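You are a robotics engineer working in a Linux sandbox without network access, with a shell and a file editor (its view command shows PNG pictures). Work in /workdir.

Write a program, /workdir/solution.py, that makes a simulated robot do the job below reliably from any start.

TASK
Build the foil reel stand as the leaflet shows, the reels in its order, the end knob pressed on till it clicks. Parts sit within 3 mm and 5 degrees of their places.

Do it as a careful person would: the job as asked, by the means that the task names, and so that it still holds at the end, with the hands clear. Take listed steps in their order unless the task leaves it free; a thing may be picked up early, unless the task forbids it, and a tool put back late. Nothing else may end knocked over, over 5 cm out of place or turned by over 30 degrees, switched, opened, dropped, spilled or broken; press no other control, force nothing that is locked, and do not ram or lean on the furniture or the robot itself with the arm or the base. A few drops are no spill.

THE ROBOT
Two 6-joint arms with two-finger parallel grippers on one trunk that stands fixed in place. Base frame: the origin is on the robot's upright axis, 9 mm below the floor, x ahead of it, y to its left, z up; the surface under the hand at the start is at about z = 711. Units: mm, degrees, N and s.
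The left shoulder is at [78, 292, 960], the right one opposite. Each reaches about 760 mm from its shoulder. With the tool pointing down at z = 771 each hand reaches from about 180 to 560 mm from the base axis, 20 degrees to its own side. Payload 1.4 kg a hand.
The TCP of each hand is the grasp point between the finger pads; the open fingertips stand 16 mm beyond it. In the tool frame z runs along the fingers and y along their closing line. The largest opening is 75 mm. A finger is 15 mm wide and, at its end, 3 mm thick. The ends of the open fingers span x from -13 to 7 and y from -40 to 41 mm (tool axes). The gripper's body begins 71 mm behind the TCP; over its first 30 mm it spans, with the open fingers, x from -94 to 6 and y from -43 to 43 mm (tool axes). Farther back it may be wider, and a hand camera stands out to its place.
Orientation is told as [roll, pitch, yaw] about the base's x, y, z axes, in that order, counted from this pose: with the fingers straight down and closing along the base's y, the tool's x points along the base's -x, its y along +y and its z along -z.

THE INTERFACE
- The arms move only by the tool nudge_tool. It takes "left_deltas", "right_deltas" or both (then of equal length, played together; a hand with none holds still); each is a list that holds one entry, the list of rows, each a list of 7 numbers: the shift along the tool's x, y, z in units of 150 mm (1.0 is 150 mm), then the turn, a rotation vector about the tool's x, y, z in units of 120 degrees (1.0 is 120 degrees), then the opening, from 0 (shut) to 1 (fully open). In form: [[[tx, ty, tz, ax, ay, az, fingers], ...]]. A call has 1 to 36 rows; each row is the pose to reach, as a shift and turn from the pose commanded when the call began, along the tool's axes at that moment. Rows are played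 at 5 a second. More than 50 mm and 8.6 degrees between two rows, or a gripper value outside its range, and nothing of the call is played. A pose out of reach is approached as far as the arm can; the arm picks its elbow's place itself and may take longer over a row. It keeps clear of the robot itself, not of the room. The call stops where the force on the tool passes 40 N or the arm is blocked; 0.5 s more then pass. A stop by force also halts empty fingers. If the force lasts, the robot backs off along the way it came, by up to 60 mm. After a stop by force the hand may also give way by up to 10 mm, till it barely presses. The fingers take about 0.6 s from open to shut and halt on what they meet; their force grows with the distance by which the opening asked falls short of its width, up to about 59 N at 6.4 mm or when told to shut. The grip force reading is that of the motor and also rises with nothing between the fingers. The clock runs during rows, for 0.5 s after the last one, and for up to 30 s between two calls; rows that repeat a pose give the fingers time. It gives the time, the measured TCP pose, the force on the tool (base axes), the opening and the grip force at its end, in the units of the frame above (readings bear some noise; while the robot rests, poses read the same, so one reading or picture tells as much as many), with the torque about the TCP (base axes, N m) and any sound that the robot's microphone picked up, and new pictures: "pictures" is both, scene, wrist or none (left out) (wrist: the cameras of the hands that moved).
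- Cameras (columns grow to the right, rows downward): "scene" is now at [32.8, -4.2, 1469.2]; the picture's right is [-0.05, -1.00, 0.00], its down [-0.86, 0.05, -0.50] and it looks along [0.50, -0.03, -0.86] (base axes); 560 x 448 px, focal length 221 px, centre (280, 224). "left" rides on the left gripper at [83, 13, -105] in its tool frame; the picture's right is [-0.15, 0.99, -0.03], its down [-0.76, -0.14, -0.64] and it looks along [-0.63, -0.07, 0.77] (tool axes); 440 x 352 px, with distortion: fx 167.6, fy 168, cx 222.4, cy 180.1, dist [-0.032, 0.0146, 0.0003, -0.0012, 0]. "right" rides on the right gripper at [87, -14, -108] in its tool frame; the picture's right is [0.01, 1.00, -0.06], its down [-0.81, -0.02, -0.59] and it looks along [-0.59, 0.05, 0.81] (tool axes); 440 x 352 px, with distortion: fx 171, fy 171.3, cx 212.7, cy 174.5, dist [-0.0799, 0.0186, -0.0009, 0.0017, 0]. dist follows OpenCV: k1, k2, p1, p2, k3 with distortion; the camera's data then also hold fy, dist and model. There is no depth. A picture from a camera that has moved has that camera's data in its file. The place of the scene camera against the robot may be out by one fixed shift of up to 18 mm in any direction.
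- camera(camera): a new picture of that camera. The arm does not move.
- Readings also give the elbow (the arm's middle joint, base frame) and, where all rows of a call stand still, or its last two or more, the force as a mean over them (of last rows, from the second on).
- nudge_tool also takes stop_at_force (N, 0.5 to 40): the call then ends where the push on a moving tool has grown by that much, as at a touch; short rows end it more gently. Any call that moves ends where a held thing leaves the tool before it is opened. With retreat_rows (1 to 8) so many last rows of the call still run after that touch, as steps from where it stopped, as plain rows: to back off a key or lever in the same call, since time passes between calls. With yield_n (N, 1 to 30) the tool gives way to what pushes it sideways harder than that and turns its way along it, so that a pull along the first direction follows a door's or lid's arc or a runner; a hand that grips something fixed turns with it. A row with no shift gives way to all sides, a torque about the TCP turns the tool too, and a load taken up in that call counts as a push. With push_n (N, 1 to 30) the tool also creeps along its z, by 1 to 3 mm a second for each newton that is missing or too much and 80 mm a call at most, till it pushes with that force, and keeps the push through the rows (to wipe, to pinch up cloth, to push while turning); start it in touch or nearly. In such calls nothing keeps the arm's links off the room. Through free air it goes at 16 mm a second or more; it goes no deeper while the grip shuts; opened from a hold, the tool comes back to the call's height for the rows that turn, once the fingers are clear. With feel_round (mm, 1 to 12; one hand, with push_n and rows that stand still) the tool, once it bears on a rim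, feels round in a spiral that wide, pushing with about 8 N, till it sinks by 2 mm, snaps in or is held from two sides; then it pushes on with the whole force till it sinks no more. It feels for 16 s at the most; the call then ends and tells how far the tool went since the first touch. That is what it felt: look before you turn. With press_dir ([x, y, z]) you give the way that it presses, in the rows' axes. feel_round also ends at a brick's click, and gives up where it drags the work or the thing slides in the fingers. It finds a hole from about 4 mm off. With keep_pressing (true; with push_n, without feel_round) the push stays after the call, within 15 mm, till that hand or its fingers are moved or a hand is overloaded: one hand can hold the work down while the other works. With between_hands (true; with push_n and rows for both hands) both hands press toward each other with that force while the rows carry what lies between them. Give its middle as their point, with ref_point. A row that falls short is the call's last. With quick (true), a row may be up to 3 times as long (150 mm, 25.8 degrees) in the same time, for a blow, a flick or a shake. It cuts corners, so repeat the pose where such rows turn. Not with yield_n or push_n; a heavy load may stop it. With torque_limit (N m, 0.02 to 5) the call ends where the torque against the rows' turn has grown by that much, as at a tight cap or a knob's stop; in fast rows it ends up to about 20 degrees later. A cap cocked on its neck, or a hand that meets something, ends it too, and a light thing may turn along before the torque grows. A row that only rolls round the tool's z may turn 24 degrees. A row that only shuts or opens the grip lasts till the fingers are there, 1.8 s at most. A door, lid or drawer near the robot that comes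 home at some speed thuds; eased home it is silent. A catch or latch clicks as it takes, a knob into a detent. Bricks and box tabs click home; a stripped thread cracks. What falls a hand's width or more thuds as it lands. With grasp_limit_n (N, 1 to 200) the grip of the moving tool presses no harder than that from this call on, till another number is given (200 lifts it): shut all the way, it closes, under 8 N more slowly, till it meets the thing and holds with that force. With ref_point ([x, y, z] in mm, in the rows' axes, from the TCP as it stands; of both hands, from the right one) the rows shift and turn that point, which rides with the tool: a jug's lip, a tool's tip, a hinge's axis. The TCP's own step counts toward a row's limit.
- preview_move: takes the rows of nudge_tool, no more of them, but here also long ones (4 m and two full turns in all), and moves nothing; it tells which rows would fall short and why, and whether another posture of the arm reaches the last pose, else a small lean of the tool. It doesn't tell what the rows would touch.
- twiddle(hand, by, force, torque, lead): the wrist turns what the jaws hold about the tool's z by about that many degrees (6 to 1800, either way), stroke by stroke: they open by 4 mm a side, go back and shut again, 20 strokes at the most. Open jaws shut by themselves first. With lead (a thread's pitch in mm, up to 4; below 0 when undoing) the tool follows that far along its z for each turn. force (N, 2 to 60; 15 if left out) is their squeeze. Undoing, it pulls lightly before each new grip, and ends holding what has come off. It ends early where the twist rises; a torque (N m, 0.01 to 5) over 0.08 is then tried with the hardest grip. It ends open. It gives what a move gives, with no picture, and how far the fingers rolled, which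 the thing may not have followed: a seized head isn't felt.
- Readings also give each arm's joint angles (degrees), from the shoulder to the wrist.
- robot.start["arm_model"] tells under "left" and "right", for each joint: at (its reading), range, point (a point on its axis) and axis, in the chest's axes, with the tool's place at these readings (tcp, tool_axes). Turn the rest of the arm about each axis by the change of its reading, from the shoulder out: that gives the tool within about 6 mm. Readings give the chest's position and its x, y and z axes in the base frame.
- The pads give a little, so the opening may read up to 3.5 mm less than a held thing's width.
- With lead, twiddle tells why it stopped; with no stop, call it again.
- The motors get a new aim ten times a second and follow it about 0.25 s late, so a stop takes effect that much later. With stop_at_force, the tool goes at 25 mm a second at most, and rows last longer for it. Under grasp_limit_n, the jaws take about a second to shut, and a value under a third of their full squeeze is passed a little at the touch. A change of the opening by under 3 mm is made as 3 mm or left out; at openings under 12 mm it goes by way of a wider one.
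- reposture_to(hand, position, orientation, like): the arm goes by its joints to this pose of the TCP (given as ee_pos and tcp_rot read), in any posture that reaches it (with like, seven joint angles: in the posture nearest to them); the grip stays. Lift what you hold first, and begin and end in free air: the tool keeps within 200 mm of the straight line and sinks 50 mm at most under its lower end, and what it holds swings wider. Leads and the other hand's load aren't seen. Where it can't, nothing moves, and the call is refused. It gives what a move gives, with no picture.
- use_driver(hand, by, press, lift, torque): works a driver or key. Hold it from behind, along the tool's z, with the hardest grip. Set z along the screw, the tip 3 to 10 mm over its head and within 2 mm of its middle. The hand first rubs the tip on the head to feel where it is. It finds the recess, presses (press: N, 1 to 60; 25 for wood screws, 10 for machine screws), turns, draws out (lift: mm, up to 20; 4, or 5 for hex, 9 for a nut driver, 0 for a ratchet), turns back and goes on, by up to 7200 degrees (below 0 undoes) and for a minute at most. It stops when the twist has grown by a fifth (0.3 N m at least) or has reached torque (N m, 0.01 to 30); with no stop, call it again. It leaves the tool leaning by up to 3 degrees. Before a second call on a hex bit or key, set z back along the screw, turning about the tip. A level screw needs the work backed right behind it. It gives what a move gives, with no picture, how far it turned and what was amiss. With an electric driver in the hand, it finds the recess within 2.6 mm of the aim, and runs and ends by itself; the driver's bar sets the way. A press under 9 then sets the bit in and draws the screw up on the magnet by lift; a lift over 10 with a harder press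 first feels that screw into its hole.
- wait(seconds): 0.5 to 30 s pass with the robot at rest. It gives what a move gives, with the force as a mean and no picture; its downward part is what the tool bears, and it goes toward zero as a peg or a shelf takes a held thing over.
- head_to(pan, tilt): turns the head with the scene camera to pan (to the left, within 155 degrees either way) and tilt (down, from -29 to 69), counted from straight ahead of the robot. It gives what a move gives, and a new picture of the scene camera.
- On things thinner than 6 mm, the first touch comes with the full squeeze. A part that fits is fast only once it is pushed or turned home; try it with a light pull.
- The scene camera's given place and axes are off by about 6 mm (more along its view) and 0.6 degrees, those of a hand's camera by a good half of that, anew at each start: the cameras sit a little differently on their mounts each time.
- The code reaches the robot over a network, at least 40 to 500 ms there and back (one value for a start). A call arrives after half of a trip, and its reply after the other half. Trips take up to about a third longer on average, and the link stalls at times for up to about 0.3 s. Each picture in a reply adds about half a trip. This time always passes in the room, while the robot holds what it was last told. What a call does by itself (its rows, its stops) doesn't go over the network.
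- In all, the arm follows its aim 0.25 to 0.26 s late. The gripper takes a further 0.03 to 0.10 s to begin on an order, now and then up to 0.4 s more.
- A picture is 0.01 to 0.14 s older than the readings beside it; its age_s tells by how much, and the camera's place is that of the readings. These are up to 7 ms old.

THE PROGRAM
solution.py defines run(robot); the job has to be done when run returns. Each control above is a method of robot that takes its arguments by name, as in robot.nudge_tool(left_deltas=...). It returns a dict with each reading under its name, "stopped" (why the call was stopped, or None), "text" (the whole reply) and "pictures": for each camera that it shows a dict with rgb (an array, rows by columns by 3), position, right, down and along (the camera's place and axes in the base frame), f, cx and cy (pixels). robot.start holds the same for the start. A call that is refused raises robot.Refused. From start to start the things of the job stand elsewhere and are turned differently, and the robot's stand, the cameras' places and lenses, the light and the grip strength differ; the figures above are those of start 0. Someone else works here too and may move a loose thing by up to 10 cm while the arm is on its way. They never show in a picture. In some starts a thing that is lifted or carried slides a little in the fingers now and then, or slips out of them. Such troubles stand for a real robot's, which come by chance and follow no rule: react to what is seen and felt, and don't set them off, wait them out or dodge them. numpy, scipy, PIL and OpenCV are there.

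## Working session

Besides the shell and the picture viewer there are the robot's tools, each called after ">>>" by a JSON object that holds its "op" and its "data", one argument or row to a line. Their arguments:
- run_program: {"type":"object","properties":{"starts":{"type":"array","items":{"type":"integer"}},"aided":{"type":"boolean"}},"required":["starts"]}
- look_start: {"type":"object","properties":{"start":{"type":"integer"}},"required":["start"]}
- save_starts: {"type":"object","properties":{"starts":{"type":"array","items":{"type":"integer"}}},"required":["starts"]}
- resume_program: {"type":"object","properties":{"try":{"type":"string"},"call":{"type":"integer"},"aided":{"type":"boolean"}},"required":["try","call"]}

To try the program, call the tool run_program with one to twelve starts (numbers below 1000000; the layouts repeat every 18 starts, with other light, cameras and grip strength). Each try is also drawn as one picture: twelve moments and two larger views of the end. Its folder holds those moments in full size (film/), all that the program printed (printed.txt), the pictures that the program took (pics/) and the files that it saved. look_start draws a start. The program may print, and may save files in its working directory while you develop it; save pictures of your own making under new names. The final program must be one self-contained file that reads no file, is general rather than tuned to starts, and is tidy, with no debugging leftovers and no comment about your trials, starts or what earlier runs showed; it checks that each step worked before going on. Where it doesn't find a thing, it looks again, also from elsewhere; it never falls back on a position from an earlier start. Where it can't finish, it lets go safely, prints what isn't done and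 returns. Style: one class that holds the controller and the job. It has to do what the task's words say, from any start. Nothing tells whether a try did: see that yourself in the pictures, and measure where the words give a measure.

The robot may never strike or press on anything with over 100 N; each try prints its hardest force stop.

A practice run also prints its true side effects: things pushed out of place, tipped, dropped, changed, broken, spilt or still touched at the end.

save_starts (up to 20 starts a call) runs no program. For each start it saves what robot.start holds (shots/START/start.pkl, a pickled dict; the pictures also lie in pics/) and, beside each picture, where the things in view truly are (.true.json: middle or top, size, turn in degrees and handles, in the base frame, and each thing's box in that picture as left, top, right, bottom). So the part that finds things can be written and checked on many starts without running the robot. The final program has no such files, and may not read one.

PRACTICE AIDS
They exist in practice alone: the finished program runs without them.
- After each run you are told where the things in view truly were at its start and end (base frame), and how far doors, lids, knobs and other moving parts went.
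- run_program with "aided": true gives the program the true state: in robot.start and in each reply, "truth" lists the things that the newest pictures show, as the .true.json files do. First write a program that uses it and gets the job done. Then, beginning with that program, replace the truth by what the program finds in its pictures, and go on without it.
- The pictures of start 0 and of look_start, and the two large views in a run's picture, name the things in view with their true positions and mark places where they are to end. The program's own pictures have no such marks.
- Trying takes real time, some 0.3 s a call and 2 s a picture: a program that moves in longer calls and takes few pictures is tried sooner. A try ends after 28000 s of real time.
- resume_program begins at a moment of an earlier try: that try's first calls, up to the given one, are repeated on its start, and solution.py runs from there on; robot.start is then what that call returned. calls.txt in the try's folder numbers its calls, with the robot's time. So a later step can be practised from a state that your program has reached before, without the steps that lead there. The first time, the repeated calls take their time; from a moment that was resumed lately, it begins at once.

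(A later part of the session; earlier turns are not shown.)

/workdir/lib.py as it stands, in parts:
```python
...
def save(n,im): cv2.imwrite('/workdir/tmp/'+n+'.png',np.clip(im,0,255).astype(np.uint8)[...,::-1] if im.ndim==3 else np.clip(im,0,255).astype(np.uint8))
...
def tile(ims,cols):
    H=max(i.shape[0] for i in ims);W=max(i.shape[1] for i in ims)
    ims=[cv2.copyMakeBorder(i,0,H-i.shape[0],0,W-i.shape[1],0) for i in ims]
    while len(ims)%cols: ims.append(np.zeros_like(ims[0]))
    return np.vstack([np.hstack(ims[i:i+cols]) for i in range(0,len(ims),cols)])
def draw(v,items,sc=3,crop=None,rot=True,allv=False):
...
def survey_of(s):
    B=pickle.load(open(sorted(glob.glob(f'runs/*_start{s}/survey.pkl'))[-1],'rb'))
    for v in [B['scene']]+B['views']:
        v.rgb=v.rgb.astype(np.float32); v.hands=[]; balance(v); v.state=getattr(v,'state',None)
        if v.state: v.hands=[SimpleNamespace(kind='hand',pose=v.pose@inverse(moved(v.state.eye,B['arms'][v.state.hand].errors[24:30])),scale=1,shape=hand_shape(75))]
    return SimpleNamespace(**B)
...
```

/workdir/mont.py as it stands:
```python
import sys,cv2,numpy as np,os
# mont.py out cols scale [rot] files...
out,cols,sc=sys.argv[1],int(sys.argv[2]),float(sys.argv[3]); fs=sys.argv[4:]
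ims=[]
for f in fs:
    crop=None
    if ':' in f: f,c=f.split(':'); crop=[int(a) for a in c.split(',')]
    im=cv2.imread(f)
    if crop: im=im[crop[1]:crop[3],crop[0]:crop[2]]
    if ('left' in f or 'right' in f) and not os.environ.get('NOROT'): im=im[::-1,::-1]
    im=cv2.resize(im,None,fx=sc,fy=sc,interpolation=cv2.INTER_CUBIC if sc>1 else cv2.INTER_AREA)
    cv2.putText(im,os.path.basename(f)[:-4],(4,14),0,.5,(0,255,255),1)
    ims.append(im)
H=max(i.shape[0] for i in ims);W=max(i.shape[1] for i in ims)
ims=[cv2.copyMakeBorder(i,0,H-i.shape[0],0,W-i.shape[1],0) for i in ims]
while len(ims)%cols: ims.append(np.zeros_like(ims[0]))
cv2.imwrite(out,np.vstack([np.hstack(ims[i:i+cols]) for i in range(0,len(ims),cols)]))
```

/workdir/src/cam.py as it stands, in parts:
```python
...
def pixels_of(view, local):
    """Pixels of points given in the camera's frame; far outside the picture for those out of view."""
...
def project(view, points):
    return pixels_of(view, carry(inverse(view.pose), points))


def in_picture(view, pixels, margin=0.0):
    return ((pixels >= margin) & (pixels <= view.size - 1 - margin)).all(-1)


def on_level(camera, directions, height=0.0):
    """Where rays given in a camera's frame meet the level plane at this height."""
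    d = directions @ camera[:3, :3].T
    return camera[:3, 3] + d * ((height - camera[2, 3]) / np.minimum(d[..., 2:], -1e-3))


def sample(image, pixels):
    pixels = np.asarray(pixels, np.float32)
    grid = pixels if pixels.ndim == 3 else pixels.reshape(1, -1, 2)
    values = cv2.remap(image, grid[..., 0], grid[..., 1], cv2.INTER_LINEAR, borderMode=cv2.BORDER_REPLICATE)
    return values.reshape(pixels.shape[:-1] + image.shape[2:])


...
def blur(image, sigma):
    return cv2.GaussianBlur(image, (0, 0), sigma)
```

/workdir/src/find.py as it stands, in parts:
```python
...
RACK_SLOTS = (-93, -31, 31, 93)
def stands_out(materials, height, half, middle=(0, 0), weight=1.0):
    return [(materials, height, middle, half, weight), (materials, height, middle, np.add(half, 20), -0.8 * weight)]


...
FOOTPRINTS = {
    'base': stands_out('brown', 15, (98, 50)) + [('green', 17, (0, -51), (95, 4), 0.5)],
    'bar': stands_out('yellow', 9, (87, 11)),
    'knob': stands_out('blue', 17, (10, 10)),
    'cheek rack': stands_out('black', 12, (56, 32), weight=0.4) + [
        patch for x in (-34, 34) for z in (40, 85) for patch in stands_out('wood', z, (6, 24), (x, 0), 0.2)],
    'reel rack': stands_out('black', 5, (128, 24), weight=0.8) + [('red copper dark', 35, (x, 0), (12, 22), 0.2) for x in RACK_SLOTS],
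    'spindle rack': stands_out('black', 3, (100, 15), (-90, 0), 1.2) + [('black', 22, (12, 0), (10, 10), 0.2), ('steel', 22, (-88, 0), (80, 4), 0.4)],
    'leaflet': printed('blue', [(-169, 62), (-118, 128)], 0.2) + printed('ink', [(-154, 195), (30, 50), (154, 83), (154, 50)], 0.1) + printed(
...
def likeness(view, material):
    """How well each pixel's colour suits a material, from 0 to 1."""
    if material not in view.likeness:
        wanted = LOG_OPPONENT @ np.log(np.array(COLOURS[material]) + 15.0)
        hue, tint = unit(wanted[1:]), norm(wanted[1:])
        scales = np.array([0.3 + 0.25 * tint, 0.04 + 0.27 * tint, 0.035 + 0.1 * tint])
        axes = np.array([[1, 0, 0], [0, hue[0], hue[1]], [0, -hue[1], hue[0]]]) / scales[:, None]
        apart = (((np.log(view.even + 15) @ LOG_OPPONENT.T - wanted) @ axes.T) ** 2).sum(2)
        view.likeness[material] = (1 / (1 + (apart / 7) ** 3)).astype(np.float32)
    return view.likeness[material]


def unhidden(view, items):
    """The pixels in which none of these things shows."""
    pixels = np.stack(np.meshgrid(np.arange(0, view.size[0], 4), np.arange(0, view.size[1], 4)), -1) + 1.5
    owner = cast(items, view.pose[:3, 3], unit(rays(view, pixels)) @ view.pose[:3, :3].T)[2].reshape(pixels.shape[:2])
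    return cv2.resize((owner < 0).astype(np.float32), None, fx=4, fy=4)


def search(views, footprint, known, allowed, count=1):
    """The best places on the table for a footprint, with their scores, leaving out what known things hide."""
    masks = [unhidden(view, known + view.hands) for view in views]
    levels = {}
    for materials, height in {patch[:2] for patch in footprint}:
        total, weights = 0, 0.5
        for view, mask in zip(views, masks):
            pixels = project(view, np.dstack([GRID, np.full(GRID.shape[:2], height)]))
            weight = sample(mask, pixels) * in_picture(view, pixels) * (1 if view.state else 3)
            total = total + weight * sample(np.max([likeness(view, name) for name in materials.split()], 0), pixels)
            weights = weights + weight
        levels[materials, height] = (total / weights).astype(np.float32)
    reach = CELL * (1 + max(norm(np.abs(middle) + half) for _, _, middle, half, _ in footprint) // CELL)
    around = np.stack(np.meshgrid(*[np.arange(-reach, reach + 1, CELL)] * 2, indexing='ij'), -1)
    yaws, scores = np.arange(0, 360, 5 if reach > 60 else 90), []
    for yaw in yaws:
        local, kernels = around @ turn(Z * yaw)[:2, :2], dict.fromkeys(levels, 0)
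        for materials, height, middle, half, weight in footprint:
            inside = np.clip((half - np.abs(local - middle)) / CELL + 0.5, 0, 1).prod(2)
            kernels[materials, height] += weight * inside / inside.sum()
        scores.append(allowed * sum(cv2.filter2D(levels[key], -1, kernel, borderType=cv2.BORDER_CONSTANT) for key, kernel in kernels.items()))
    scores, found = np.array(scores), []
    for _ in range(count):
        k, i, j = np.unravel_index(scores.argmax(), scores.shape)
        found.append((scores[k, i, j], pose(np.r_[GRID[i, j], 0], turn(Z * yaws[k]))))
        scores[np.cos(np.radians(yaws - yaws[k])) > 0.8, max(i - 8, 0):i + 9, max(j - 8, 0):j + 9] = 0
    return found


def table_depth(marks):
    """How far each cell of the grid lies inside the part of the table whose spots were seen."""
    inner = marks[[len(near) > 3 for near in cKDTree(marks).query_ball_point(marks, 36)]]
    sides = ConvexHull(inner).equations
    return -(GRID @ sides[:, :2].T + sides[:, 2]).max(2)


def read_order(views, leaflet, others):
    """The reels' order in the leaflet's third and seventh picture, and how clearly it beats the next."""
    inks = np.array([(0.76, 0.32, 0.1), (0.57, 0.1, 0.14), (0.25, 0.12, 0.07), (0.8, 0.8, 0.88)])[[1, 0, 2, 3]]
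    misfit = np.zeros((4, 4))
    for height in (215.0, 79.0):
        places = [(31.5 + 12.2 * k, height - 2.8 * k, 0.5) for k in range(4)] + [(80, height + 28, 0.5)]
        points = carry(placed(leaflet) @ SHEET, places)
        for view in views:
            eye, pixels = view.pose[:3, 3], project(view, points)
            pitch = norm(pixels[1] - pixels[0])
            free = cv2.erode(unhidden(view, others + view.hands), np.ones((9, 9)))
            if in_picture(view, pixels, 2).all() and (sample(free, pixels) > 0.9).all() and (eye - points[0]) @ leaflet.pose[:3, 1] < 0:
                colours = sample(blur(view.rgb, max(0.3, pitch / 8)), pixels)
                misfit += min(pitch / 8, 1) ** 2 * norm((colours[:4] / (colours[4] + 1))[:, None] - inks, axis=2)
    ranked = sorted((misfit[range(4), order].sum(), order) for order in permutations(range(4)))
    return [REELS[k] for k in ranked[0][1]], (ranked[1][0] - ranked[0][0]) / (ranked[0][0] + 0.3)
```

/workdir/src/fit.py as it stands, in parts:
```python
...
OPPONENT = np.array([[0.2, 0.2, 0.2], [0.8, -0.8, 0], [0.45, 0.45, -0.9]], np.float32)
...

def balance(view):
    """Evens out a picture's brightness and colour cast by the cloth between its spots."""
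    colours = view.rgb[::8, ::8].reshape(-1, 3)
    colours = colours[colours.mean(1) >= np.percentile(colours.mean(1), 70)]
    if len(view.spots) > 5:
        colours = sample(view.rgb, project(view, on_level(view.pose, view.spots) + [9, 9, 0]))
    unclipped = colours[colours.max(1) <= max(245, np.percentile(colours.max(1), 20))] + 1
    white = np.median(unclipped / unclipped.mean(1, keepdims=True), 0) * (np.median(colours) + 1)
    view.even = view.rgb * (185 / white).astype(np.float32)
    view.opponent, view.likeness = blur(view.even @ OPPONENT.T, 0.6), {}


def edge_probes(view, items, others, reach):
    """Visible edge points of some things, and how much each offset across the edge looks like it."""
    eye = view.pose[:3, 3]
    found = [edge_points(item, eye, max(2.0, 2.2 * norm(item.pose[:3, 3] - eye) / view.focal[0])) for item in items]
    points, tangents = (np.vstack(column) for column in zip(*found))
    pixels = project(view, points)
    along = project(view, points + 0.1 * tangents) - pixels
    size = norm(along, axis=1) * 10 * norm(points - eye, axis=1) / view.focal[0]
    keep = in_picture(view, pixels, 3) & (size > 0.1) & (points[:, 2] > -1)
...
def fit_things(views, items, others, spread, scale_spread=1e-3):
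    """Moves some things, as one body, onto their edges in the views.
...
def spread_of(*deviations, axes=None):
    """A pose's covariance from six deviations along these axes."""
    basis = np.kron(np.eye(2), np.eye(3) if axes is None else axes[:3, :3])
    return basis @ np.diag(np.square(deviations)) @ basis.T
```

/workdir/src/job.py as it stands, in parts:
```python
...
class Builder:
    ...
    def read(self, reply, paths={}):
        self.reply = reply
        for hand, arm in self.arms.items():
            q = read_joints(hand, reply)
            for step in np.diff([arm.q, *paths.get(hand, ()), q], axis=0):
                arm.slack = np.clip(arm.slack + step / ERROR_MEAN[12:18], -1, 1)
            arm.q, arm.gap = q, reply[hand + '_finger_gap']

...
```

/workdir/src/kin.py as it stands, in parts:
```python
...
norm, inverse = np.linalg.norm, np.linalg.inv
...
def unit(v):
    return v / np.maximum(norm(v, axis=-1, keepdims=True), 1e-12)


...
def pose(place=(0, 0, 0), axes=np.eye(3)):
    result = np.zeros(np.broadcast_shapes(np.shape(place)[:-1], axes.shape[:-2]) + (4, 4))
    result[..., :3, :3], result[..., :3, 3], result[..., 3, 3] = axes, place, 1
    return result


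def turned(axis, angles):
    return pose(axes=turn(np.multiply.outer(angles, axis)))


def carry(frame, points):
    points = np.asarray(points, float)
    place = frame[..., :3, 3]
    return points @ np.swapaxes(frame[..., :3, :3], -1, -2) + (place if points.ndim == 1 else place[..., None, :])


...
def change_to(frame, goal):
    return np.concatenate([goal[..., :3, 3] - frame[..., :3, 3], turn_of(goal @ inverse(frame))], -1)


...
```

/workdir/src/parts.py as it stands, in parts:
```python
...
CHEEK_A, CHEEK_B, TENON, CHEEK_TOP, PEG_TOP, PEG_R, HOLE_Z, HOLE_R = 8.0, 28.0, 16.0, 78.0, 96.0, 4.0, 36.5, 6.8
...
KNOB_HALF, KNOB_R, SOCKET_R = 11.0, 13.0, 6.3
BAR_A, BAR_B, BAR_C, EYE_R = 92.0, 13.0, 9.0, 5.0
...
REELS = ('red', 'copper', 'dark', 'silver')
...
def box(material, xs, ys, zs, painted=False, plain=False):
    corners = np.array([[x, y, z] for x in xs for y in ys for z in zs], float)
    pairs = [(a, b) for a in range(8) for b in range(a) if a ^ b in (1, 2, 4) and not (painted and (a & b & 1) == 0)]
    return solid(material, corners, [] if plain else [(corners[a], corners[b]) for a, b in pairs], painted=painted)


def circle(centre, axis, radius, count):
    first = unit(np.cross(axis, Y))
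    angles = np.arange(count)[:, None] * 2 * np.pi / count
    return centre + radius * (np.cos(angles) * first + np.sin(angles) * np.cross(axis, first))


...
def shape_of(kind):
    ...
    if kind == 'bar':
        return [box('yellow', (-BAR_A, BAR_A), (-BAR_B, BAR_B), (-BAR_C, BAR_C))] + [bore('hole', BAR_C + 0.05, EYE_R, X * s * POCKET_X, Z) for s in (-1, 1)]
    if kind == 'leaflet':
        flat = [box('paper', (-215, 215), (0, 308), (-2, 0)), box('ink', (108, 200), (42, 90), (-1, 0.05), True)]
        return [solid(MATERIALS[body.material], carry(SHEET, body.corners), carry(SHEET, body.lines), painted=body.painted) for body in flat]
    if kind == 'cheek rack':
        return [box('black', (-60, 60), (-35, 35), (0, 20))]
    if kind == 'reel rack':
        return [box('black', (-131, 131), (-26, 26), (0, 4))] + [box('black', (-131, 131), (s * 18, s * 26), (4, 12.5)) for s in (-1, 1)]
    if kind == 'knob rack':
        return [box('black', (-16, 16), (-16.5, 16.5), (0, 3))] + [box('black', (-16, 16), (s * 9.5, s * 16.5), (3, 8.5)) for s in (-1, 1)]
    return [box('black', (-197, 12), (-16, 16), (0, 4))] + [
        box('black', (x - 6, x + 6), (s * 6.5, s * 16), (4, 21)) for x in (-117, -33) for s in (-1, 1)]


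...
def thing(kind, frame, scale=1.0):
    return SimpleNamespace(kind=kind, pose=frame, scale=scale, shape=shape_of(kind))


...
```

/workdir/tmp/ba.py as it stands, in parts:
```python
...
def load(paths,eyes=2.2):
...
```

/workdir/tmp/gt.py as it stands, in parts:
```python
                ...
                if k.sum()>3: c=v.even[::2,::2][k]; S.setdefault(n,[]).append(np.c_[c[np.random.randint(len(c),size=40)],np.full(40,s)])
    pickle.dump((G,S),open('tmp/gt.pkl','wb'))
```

```bash
cd /workdir && python3 - <<'EOF'
s=open('/workdir/src/find.py').read()
s=s.replace("levels[materials, height] = (total / weights).astype(np.float32)","levels[materials, height] = np.square(total / weights).astype(np.float32)")
s=s.replace("0.04 + 0.27 * tint, 0.035 + 0.1 * tint","0.05 + 0.22 * tint, 0.03 + 0.1 * tint")
s=s.replace("('black', 22, (12, 0), (10, 10), 0.2), ('steel', 22, (-88, 0), (80, 4), 0.4)]","('black', 22, (12, 0), (10, 10), 0.3), ('steel', 22, (-88, 0), (80, 4), 0.15)]")
s=s.replace("stands_out('black', 3, (100, 15), (-90, 0), 1.2)","stands_out('black', 3, (100, 15), (-90, 0), 2.0)")
s=s.replace("stands_out('black', 12, (56, 32)","stands_out('black', 8, (56, 32)").replace("stands_out('yellow', 9,","stands_out('yellow', 12,")
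a=s.index('def read_order')
s=s[:a]+'''def colour_score(views, material, points):
    """How well the colour at each of these points suits a material, over all views."""
    pixels = [project(view, points) for view in views]
    seen = np.array([in_picture(view, at) for view, at in zip(views, pixels)])
    return (seen * [sample(likeness(view, material), at) for view, at in zip(views, pixels)]).sum(0) / (seen.sum(0) + 0.1)


def group_of(kind, frame, scale, views):
    """The things, by name, that a footprint at this place stands for."""
    members = {kind: (kind, 0, 0)}
    if kind == 'bar':
        members = {'bar': ('bar', 0, BAR_C * scale)}
    if kind == 'knob':
        members = {'knob': ('knob', 0, 17.3 * scale), 'knob rack': ('knob rack', 0, 0)}
    if kind == 'cheek rack':
        members.update({f'cheek {k + 1}': ('cheek', x * scale, 4 + TENON * scale) for k, x in enumerate((-35, 35))})
    if kind == 'spindle rack':
        members['spindle'] = ('spindle', 0, 21.2 * scale)
    if kind == 'reel rack':
        points = carry(frame, list(product(RACK_SLOTS, (-15, 0, 15), (35, 45, 55))))
        scores = np.array([colour_score(views, name, points).reshape(4, -1).mean(1) for name in REELS])
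        slots = max(permutations(range(4)), key=lambda order: scores[range(4), order].sum())
        members.update({name: (name, RACK_SLOTS[slot], 34.6 * scale) for name, slot in zip(REELS, slots)})
    return {name: thing(sort, frame @ pose((x, 0, z)), scale) for name, (sort, x, z) in members.items()}


def find_group(views, kind, known, allowed, scale):
    """The things of this kind that the views bear out best, or an empty dict."""
    best, found = 0.0, {}
    places = search(views, FOOTPRINTS[kind], known, allowed, 3 if kind.endswith('rack') else 1)
    for (score, frame), yaw in product(places, range(0, 360, 45) if kind == 'knob' else [0]):
        group = group_of(kind, frame @ turned(Z, yaw), scale, views)
        items = list(group.values())
        fit_things(views, items, known, spread_of(7, 7, 0, 0, 0, 12 if kind == 'knob' else 3), 3 if kind in ('base', 'leaflet') else 1e-3)
        parts = [item for item in items if not item.kind.endswith('rack')]
        fits = [fit_things(views, [item], known + [other for other in items if other is not item],
                           spread_of(1.5, 1.5, 0.5 * (len(items) > 1), 0, 0, 1.5)) for item in parts]
        borne = sum(fit.share * fit.count for fit in fits)
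        TRACE.append((kind, round(float(score), 2), yaw, round(min(fit.share for fit in fits), 2), int(borne)))
        if score > 0.15 and min(fit.share for fit in fits) > 0.5 and borne > best:
            best, found = borne, group
    return found

TRACE=[]
'''+s[a:]
s=s.replace("misfit += min","TRACE.append((height,round(pitch),(colours[:4]/colours[4]).ravel())); misfit += min")
open('/workdir/src/find.py','w').write(s)
EOF
cat > tmp/t.py <<'EOF'
from lib import *
G,_=pickle.load(open('tmp/gt.pkl','rb'))
for s in map(int,sys.argv[1:]):
    B=survey_of(s); V=[B.scene]+B.views; ok=table_depth(B.marks)>-25; t0=time.time(); out=[]; T={}; TRACE.clear()
    for kind in ('leaflet','base','cheek rack','bar','reel rack','knob','spindle rack'):
        T.update(find_group(V,kind,list(T.values()),ok|(kind=='leaflet'),T['base'].scale if 'base' in T else .98))
    for n in ('base','bar','knob','spindle',*REELS):
        if n not in T: out.append(n+' MISSING'); continue
        d=change_to(T[n].pose,G[s][n][1]); out.append('%s %.0f,%.0f'%(n[:2],norm(d[:2]),d[5] if n in('base','knob','spindle') else (d[5]+90)%180-90))
    print(s,*out,'%ds'%(time.time()-t0),sep='|')
    print('   ',*['%s%d:%d/%d'%(k[0],100*sc,100*sh,b) for k,sc,y,sh,b in TRACE if k!='knob'],sorted([b for k,sc,y,sh,b in TRACE if k=='knob'])[-4:]); TRACE.clear()
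    o,m=read_order(V,T['leaflet'],[t for n,t in T.items() if n!='leaflet'])
    if s in(1,7): print(*TRACE,sep='\n')
    pickle.dump(T,open(f'tmp/T{s}.pkl','wb'))
EOF
./py tmp/t.py 0 1 2 3 4 5 6 7 8 > tmp/o1 & ./py tmp/t.py 9 10 11 12 13 14 15 16 17 >tmp/o2; wait; cat tmp/o1 tmp/o2
```

```text
0|ba 0,-0|ba 0,0|kn 0,0|sp 1,-0|re 1,0|co 0,0|da 1,-0|si 2,0|21s
    l48:93/819 b54:95/1591 c40:91/815 c40:90/813 c30:90/812 b42:99/654 r38:68/1368 r38:68/1373 r36:14/1177 s72:75/404 s70:57/321 s68:50/274 [205, 207, 226, 231]
1|ba 0,-0|ba 0,0|kn 0,-0|spindle MISSING|re 1,-1|co 1,0|da 0,-1|si 0,-0|20s
    l76:96/758 b57:97/1041 c40:93/1208 c40:93/1212 c26:93/1208 b40:94/180 r41:57/1110 r41:56/1105 r40:15/877 s89:26/97 s88:26/109 s87:30/127 [130, 131, 132, 133]
(215.0, 4, array([0.72, 0.37, 0.24, 0.91, 0.83, 0.83, 0.6 , 0.23, 0.25, 0.37, 0.23, 0.18], dtype=float32))
(215.0, 5, array([0.67, 0.39, 0.29, 0.8 , 0.79, 0.74, 0.58, 0.26, 0.29, 0.45, 0.35, 0.3 ], dtype=float32))
(79.0, 4, array([0.68, 0.36, 0.24, 0.84, 0.79, 0.78, 0.55, 0.23, 0.25, 0.38, 0.27, 0.18], dtype=float32))
(79.0, 3, array([0.77, 0.79, 0.77, 0.97, 0.97, 0.96, 1.  , 1.  , 1.  , 1.11, 1.1 , 1.09], dtype=float32))
(79.0, 5, array([0.66, 0.39, 0.29, 0.78, 0.77, 0.73, 0.56, 0.26, 0.29, 0.47, 0.4 , 0.3 ], dtype=float32))
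(79.0, 5, array([0.68, 0.41, 0.3 , 0.81, 0.79, 0.75, 0.55, 0.26, 0.29, 0.5 , 0.42, 0.33], dtype=float32))
(79.0, 8, array([0.62, 0.33, 0.28, 0.72, 0.73, 0.73, 0.51, 0.21, 0.28, 0.36, 0.27, 0.25], dtype=float32))
(79.0, 5, array([0.72, 0.42, 0.31, 0.83, 0.81, 0.77, 0.56, 0.26, 0.29, 0.5 , 0.42, 0.33], dtype=float32))
2|ba 0,-0|ba 0,0|kn 0,0|spindle MISSING|re 1,-0|co 0,0|da 0,0|si 2,-0|20s
    l83:97/846 b41:97/1223 c39:86/918 c39:86/918 c26:85/915 b44:98/735 r46:71/1222 r46:72/1222 r43:15/1097 s83:21/105 s80:21/108 s78:19/102 [204, 205, 230, 230]
3|ba 0,0|ba 0,-0|kn 1,-0|sp 0,-0|re 0,-0|co 0,-0|da 0,-0|si 0,0|18s
    l85:97/921 b49:98/1660 c42:94/590 c42:94/586 c31:94/589 b37:95/992 r42:70/733 r42:70/733 r42:13/634 s87:87/616 s87:17/53 s86:22/58 [173, 174, 180, 182]
4|ba 0,-0|ba 0,-0|kn 0,-0|spindle MISSING|re 0,-0|co 1,-0|da 0,-1|si 1,-1|20s
    l86:94/878 b47:98/1391 c37:94/1196 c37:95/1199 c28:95/1196 b49:92/395 r43:69/1254 r43:68/1256 r41:16/1037 s82:27/141 s82:15/45 s79:23/104 [116, 116, 136, 137]
5|ba 0,0|ba 0,0|kn 0,-0|sp 0,-0|re 1,1|co 1,0|da 1,-0|si 2,-0|20s
    l80:94/717 b47:96/1514 c43:90/883 c43:89/884 c31:89/882 b43:99/659 r44:70/1464 r44:70/1461 r40:17/1308 s87:87/398 s84:67/313 s78:65/314 [167, 223, 235, 236]
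6|ba 0,-0|ba 0,0|kn 0,-1|sp 0,-0|re 2,-0|co 1,0|da 1,-1|si 4,-0|21s
    l61:89/812 b60:97/1851 c43:90/837 c43:91/841 c31:91/837 b41:98/519 r54:67/1595 r54:67/1603 r50:17/1421 s88:78/365 s85:60/311 s75:56/292 [259, 260, 269, 272]
7|ba 0,0|ba 0,-0|kn 0,-1|spindle MISSING|re 2,1|co 0,1|da 1,-0|si 3,1|19s
    l82:94/684 b49:95/1132 c43:93/616 c43:93/616 c30:92/614 b43:97/706 r42:63/640 r42:63/638 r40:15/586 s92:21/70 s90:22/79 s89:18/64 [182, 184, 189, 190]
(215.0, 3, array([0.68, 0.37, 0.3 , 0.9 , 0.77, 0.79, 0.57, 0.23, 0.28, 0.42, 0.26, 0.25], dtype=float32))
(79.0, 3, array([0.62, 0.36, 0.28, 0.8 , 0.73, 0.72, 0.47, 0.22, 0.25, 0.39, 0.28, 0.23], dtype=float32))
(79.0, 5, array([0.74, 0.37, 0.29, 0.8 , 0.75, 0.77, 0.55, 0.22, 0.27, 0.47, 0.37, 0.29], dtype=float32))
(79.0, 9, array([0.69, 0.32, 0.24, 0.72, 0.71, 0.71, 0.52, 0.2 , 0.26, 0.42, 0.33, 0.27], dtype=float32))
(79.0, 4, array([0.7 , 0.36, 0.27, 0.81, 0.75, 0.74, 0.55, 0.21, 0.26, 0.44, 0.32, 0.25], dtype=float32))
8|ba 0,-0|ba 0,0|kn 0,-1|sp 1,0|re 1,-1|co 1,-0|da 1,-0|si 2,-1|21s
    l77:92/675 b64:98/1200 c39:89/895 c39:88/886 c28:88/892 b43:97/726 r45:67/1727 r45:66/1727 r43:14/1478 s80:56/268 s75:75/290 s70:55/244 [247, 251, 261, 261]
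9|ba 0,-0|ba 0,-0|kn 0,-0|sp 0,-0|re 0,-1|co 1,-1|da 0,-1|si 0,-1|20s
    l89:85/779 b64:98/2036 c40:82/992 c40:81/991 c28:82/994 b39:97/671 r33:68/1130 r33:68/1131 r30:15/991 s84:79/458 s79:57/339 s71:55/335 [177, 177, 177, 178]
10|ba 0,0|ba 0,0|kn 0,-0|sp 1,0|re 0,-0|co 1,0|da 0,-0|si 1,-0|21s
    l80:97/675 b45:96/1166 c41:89/872 c41:89/871 c31:87/841 b44:100/796 r51:67/1418 r51:67/1420 r47:18/1275 s92:83/523 s83:61/410 s76:83/521 [264, 265, 282, 284]
11|ba 0,-0|ba 0,-0|kn 0,-0|sp 0,-0|re 0,-0|co 0,-0|da 1,-0|si 1,-1|19s
    l82:75/620 b62:94/1878 c41:89/683 c41:88/681 c31:88/678 b38:93/952 r50:60/930 r50:61/936 r46:12/827 s92:72/496 s90:19/69 s87:21/65 [199, 202, 219, 222]
12|ba 0,-0|ba 0,0|kn 0,180|sp 1,-0|re 2,-1|co 1,-1|da 1,-1|si 1,-1|19s
    l75:94/537 b46:95/1267 c40:95/1112 c40:95/1112 c31:95/1112 b35:98/174 r41:75/1742 r41:75/1740 r37:18/1484 s71:62/176 s67:80/183 s64:56/131 [162, 164, 168, 168]
13|ba 0,0|ba 0,0|kn 0,-1|sp 1,-0|re 2,1|co 1,1|da 1,0|si 2,1|20s
    l83:93/699 b42:97/1569 c42:91/868 c42:91/871 c28:92/870 b47:96/781 r52:73/1547 r52:73/1550 r47:14/1399 s96:80/476 s90:64/378 s79:56/336 [262, 263, 279, 280]
14|ba 0,-0|ba 0,-0|kn 0,-0|spindle MISSING|re 0,-1|co 1,-1|da 0,-1|si 1,-1|20s
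    l90:94/838 b54:96/1784 c39:83/950 c39:82/946 c28:82/947 b33:79/511 r38:65/1172 r38:65/1180 r36:19/1000 s89:21/89 s86:23/98 s84:20/85 [96, 109, 129, 143]
15|ba 0,-0|ba 0,-0|kn 0,-0|sp 0,0|re 0,-0|co 1,0|da 1,-0|si 0,0|20s
    l64:96/934 b45:96/1636 c41:94/988 c41:94/990 c28:17/631 b40:98/593 r49:76/1356 r49:76/1357 r44:18/1201 s79:74/274 s74:57/247 s72:55/221 [129, 130, 140, 142]
16|ba 0,-0|ba 0,-0|kn 0,-0|sp 0,-0|re 1,-1|co 0,-1|da 1,-1|si 1,-0|20s
    l87:91/786 b56:98/1574 c42:90/1063 c42:90/1062 c30:90/1063 b48:99/510 r48:78/1465 r48:78/1464 r45:15/1286 s72:71/274 s70:55/261 s69:48/206 [169, 169, 181, 183]
17|ba 0,0|ba 0,-0|kn 0,-0|spindle MISSING|re 1,-2|co 1,-2|da 1,-2|si 1,-2|20s
    l84:92/923 b64:96/2089 c41:92/998 c41:92/996 c26:92/971 b42:96/597 r41:62/823 r41:62/826 r40:13/663 s90:10/24 s89:22/37 s88:18/27 [83, 102, 112, 117]
```

```bash
cd /workdir && cat > tmp/t.py <<'EOF'
from lib import *
ims=[]
for s in (1,2,17,14):
    B=survey_of(s); V=[B.scene]+B.views; T=pickle.load(open(f'tmp/T{s}.pkl','rb')); known=list(T.values())
    total,weights=0,.5
    for view in V:
        pixels=project(view,np.dstack([GRID,np.full(GRID.shape[:2],3)])); w=sample(unhidden(view,known+view.hands),pixels)*in_picture(view,pixels)*(1 if view.state else 3)
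        total=total+w*sample(likeness(view,'black'),pixels); weights=weights+w
    im=np.dstack([total/weights*255]*3); ok=table_depth(B.marks)>-25; im[~ok,2]=90
    for sc,p in search(V,FOOTPRINTS['spindle rack'],known,ok,3):
        a,b=((carry(p,[[0,0,0],[-180,0,0]])[:,:2]-GRID[0,0])/3).astype(int)[:,::-1].tolist(); cv2.line(im,a,b,(255,0,0))
    ims.append(im[:250][::-1,::-1])
save('a',tile(ims,2))
EOF
./py tmp/t.py
```

```text
(no output)
```

View /workdir/tmp/a.png

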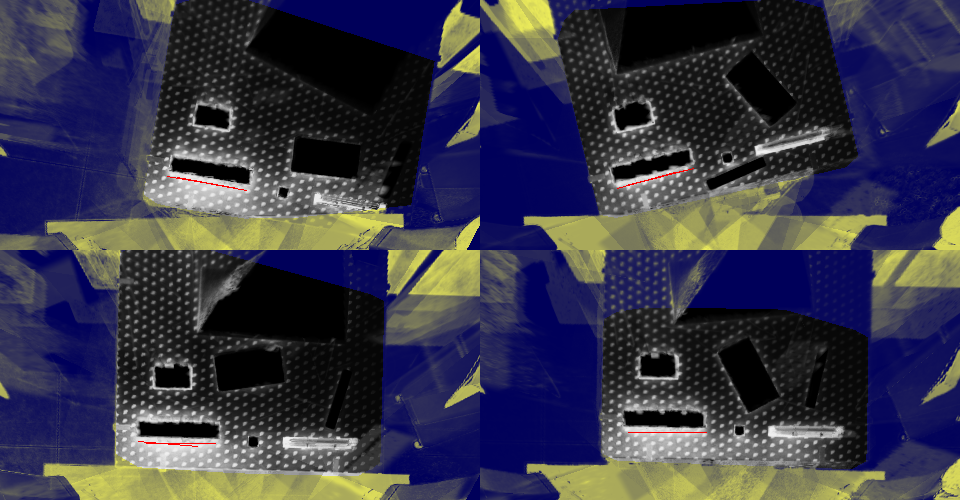

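```bash
cd /workdir && python3 - <<'EOF'
s=open('/workdir/src/fit.py').read()
a=s.index('def balance'); b=s.index('def edge_probes')
s=s[:a]+'''def balance(view):
    """Evens out a picture's light and colour cast by the cloth between its spots."""
    white = np.percentile(view.rgb, 85, axis=(0, 1)) + 1
    if len(view.spots) > 5:
        between = on_level(view.pose, view.spots)[:, None] + circle(np.zeros(3), Z, 12.5, 9)
        colours = np.median(sample(view.rgb, project(view, between)), 1) + 1
        unclipped = colours[colours.max(1) <= max(245, np.percentile(colours.max(1), 20))]
        nearness = 1 / (1 + (norm(pixel_grid(view, 8)[:, :, None] - pixels_of(view, view.spots), axis=3) / 30) ** 2) ** 2
        light = cv2.resize(nearness @ colours.mean(1) / nearness.sum(2), view.rgb.shape[1::-1])
        white = np.median(unclipped / unclipped.mean(1, keepdims=True), 0) * light[..., None]
    view.even = view.rgb * (185 / white).astype(np.float32)
    view.opponent, view.likeness = blur(view.even @ OPPONENT.T, 0.6), {}


'''+s[b:]
open('/workdir/src/fit.py','w').write(s)
s=open('/workdir/src/cam.py').read()
s=s.replace("def in_picture",'''def pixel_grid(view, step):
    return np.stack(np.meshgrid(np.arange(0, view.size[0], step), np.arange(0, view.size[1], step)), -1) + (step - 1) / 2


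def in_picture''')
open('/workdir/src/cam.py','w').write(s)
s=open('/workdir/src/find.py').read()
s=s.replace("np.stack(np.meshgrid(np.arange(0, view.size[0], 4), np.arange(0, view.size[1], 4)), -1) + 1.5","pixel_grid(view, 4)")
s=s.replace("np.array([(0.76, 0.32, 0.1), (0.57, 0.1, 0.14), (0.25, 0.12, 0.07), (0.8, 0.8, 0.88)])[[1, 0, 2, 3]]","np.array([(0.55, 0.19, 0.22), (0.71, 0.35, 0.22), (0.36, 0.24, 0.19), (0.8, 0.77, 0.77)])")
s=s.replace("TRACE.append((height,round(pitch),(colours[:4]/colours[4]).ravel())); ","").replace("norm((colours[:4] / (colours[4] + 1))[:, None] - inks, axis=2)","np.minimum(norm(((colours[:4] / (colours[4] + 1))[:, None] - inks) @ OPPONENT.T, axis=2), 0.3)")
s=s.replace("0.3 + 0.25 * tint,","0.25 + 0.3 * tint,")
open('/workdir/src/find.py','w').write(s)
EOF
cat > tmp/det.py <<'EOF'
from lib import *
G,_=pickle.load(open('tmp/gt.pkl','rb'))
for s in map(int,sys.argv[1:]):
    B=survey_of(s); V=[B.scene]+B.views; ok=table_depth(B.marks)>-25; t0=time.time(); out=[]; T={}; TRACE.clear()
    for kind in ('leaflet','base','cheek rack','bar','reel rack','knob','spindle rack'):
        T.update(find_group(V,kind,list(T.values()),ok|(kind=='leaflet'),T['base'].scale if 'base' in T else .98))
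    for n in ('base','bar','knob','spindle',*REELS):
        if n not in T: out.append(n+' MISSING'); continue
        d=change_to(T[n].pose,G[s][n][1]); a=d[5] if n in('base','knob','spindle') else (d[5]+90)%180-90
        if norm(d[:2])>3 or abs(a)>3: out.append('%s %.0f,%.0f'%(n[:2],norm(d[:2]),a))
    o,m=read_order(V,T['leaflet'],[t for n,t in T.items() if n!='leaflet'])
    print(s,*out,''.join(x[0] for x in o),'%.1f'%m,*['%s%d:%d/%d'%(k[0],100*sc,100*sh,b) for k,sc,y,sh,b in TRACE if k[0]=='s'],[b for k,sc,y,sh,b in TRACE if k=='knob']); TRACE.clear()
    pickle.dump(T,open(f'tmp/T{s}.pkl','wb'))
EOF
./py tmp/det.py 0 1 2 3 4 5 6 7 8 > tmp/o1 & ./py tmp/det.py 9 10 11 12 13 14 15 16 17 >tmp/o2; wait; cat tmp/o1 tmp/o2
cat > tmp/t.py <<'EOF'
from lib import *
ims=[]
for s,n in ((17,'reel rack'),(15,'reel rack'),(3,'spindle'),(13,'knob'),(12,'cheek rack'),(11,'bar')):
    B=survey_of(s); T=pickle.load(open(f'tmp/T{s}.pkl','rb')); p=T[n].pose[:3,3]
    V=[v for v in B.views if in_picture(v,project(v,p),40) and sample(unhidden(v,v.hands),project(v,p[None]))[0]>.9]
    v=min(V,key=lambda v:norm(v.pose[:3,3]-p)); v.rgb=(v.even/255)**.7*255; ims.append(draw(v,[T[n]]+list(T.values()),4,600))
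save('a',tile(ims,3))
EOF
./py tmp/t.py
```

```text
0 csrd 0.4 s69:75/401 s67:56/320 s59:49/270 [113, 211, 206, 118, 114, 229, 227, 112]
1 kn 1,180 csrd 0.4 s56:76/154 s52:52/121 s44:33/29 [82, 133, 134, 82, 82, 130, 131, 79]
2 rscd 0.4 s69:77/434 s67:61/354 s59:77/432 [109, 116, 206, 205, 105, 103, 229, 232]
3 rscd 0.6 s85:87/615 s74:65/491 s65:82/599 [98, 101, 173, 174, 109, 103, 182, 183]
4 csrd 1.1 s59:68/172 s55:48/150 s52:41/129 [68, 116, 116, 64, 67, 138, 139, 48]
5 csrd 0.7 s77:87/395 s73:67/316 s67:65/315 [132, 218, 223, 169, 124, 235, 233, 148]
6 si 4,-0 rscd 0.6 s82:78/365 s77:60/314 s66:56/292 [129, 261, 260, 127, 127, 272, 272, 127]
7 csrd 0.6 s84:87/589 s75:68/465 s63:86/587 [104, 111, 183, 185, 101, 111, 189, 191]
8 csrd 0.5 s72:56/265 s70:76/293 s63:76/294 [126, 249, 250, 239, 123, 262, 262, 249]
9 csrd 1.0 s81:79/457 s74:57/339 s66:55/333 [102, 88, 177, 180, 101, 84, 179, 181]
10 csrd 0.4 s85:83/523 s76:61/408 s69:56/358 [150, 120, 262, 261, 161, 114, 283, 282]
11 rscd 0.2 s90:73/497 s80:54/404 s70:52/371 [121, 124, 202, 200, 126, 124, 219, 217]
12 kn 0,180 rscd 0.3 s64:82/188 s60:62/177 s56:82/188 [93, 170, 169, 97, 97, 164, 164, 97]
13 rscd 0.6 s91:79/472 s83:59/362 s74:48/328 [127, 124, 260, 262, 138, 115, 279, 279]
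14 rscd 0.6 s67:84/367 s63:70/328 s50:66/307 [96, 60, 127, 104, 93, 69, 142, 145]
15 csrd 0.8 s76:75/276 s68:57/247 s66:26/3 [91, 130, 131, 99, 94, 142, 140, 88]
16 sp 176,180 csrd 1.1 s74:71/272 s70:56/275 s64:54/222 [72, 170, 169, 67, 79, 184, 182, 68]
17 csrd 0.8 s75:82/401 s67:69/347 s61:7/9 [66, 41, 99, 97, 70, 44, 118, 115]
```

View /workdir/tmp/a.png

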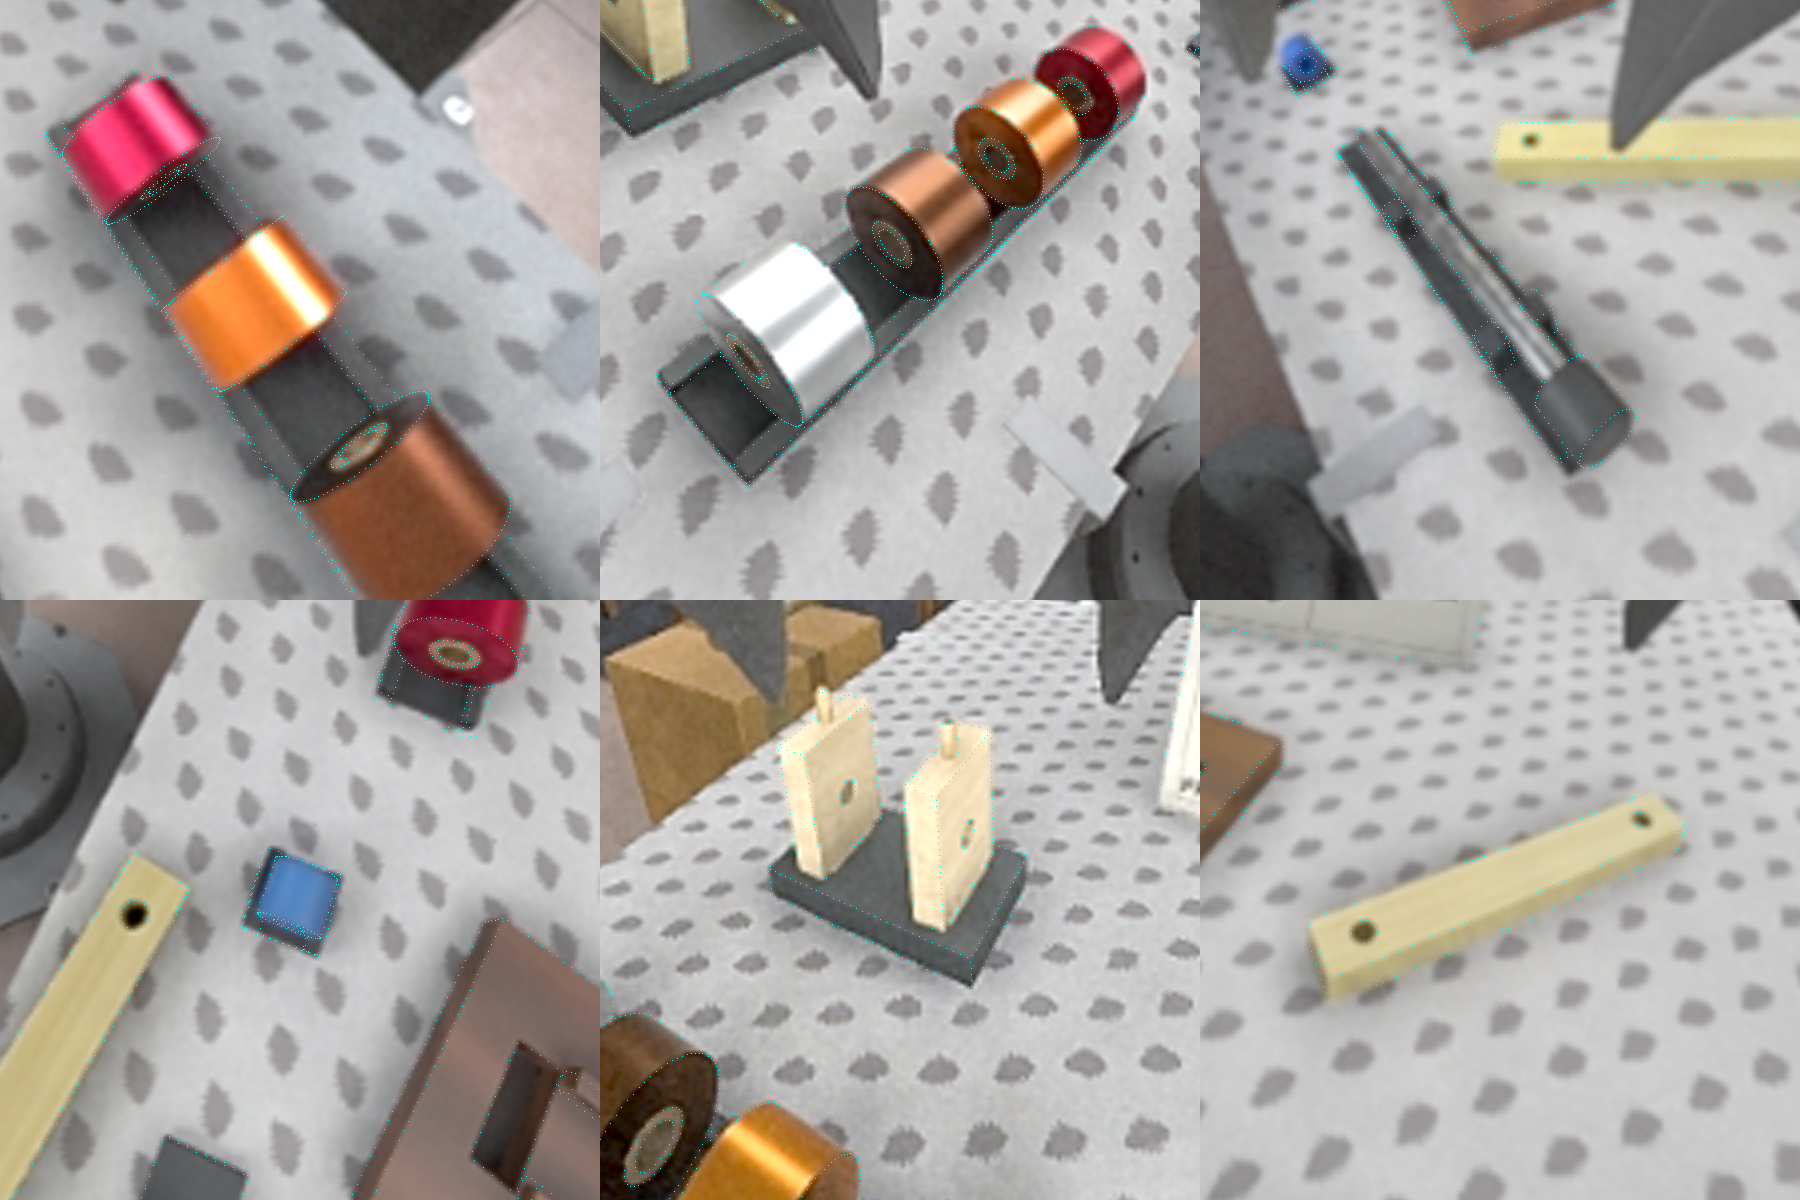

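```bash
cd /workdir && python3 - <<'EOF'
s=open('/workdir/src/find.py').read()
s=s.replace("borne = sum(fit.share * fit.count for fit in fits)\n        TRACE.append((kind, round(float(score), 2), yaw, round(min(fit.share for fit in fits), 2), int(borne)))","borne = score * sum(fit.share ** 2 * fit.count for fit in fits)")
s=s.replace("range(0, 360, 45) if kind == 'knob'","range(0, 180, 30) if kind == 'knob'")
s=s.replace("""            best, found = borne, group
    return found

TRACE=[]
""","""            best, found = borne, group
    if 'knob' in found:
        found['knob'].pose = max(found['knob'].pose @ turned(Z, [0, 180]), key=lambda frame: socket_score(views, frame))
    return found


""")
s=s.replace("def group_of",'''def socket_score(views, frame):
    """How much darker than its rim the middle of a knob's face is, beyond what shade explains."""
    points, score = carry(frame, np.vstack([X * KNOB_HALF, circle(X * KNOB_HALF, X, 9.5, 8)])), 0.0
    for view in views:
        pixels, facing = project(view, points), unit(view.pose[:3, 3] - points[0]) @ frame[:3, 0]
        if facing > 0.25 and in_picture(view, pixels).all() and sample(likeness(view, 'blue'), pixels[1:]).mean() > 0.4:
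            light = sample(view.even, pixels).mean(1) + 5
            score += facing * (0.85 - light[0] / np.median(light[1:]))
    return score


def group_of''')
open('/workdir/src/find.py','w').write(s)
s=open('/workdir/src/parts.py').read()
s=s.replace("(-131, 131)","(-134, 134)").replace("    if kind == 'cheek rack'","""    if kind == 'trunk':
        return [box('hand', (-70, 165), (-415, 415), (865, 895))]
    if kind == 'cheek rack'""")
open('/workdir/src/parts.py','w').write(s)
EOF
ls runs/006_start17/pics/*.png | tail -16; python3 mont.py tmp/b.png 2 1.6 $(ls runs/006_start17/pics/*right.png | tail -5 | head -3 | sed -n '1p;3p')
```

```text
runs/006_start17/pics/005_right.png
runs/006_start17/pics/006_left.png
runs/006_start17/pics/006_right.png
runs/006_start17/pics/012_left.png
runs/006_start17/pics/012_right.png
runs/006_start17/pics/012_scene.png
runs/006_start17/pics/013_left.png
runs/006_start17/pics/013_right.png
runs/006_start17/pics/014_left.png
runs/006_start17/pics/014_right.png
runs/006_start17/pics/015_left.png
runs/006_start17/pics/015_right.png
runs/006_start17/pics/016_left.png
runs/006_start17/pics/016_right.png
runs/006_start17/pics/019_left.png
runs/006_start17/pics/019_right.png
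```

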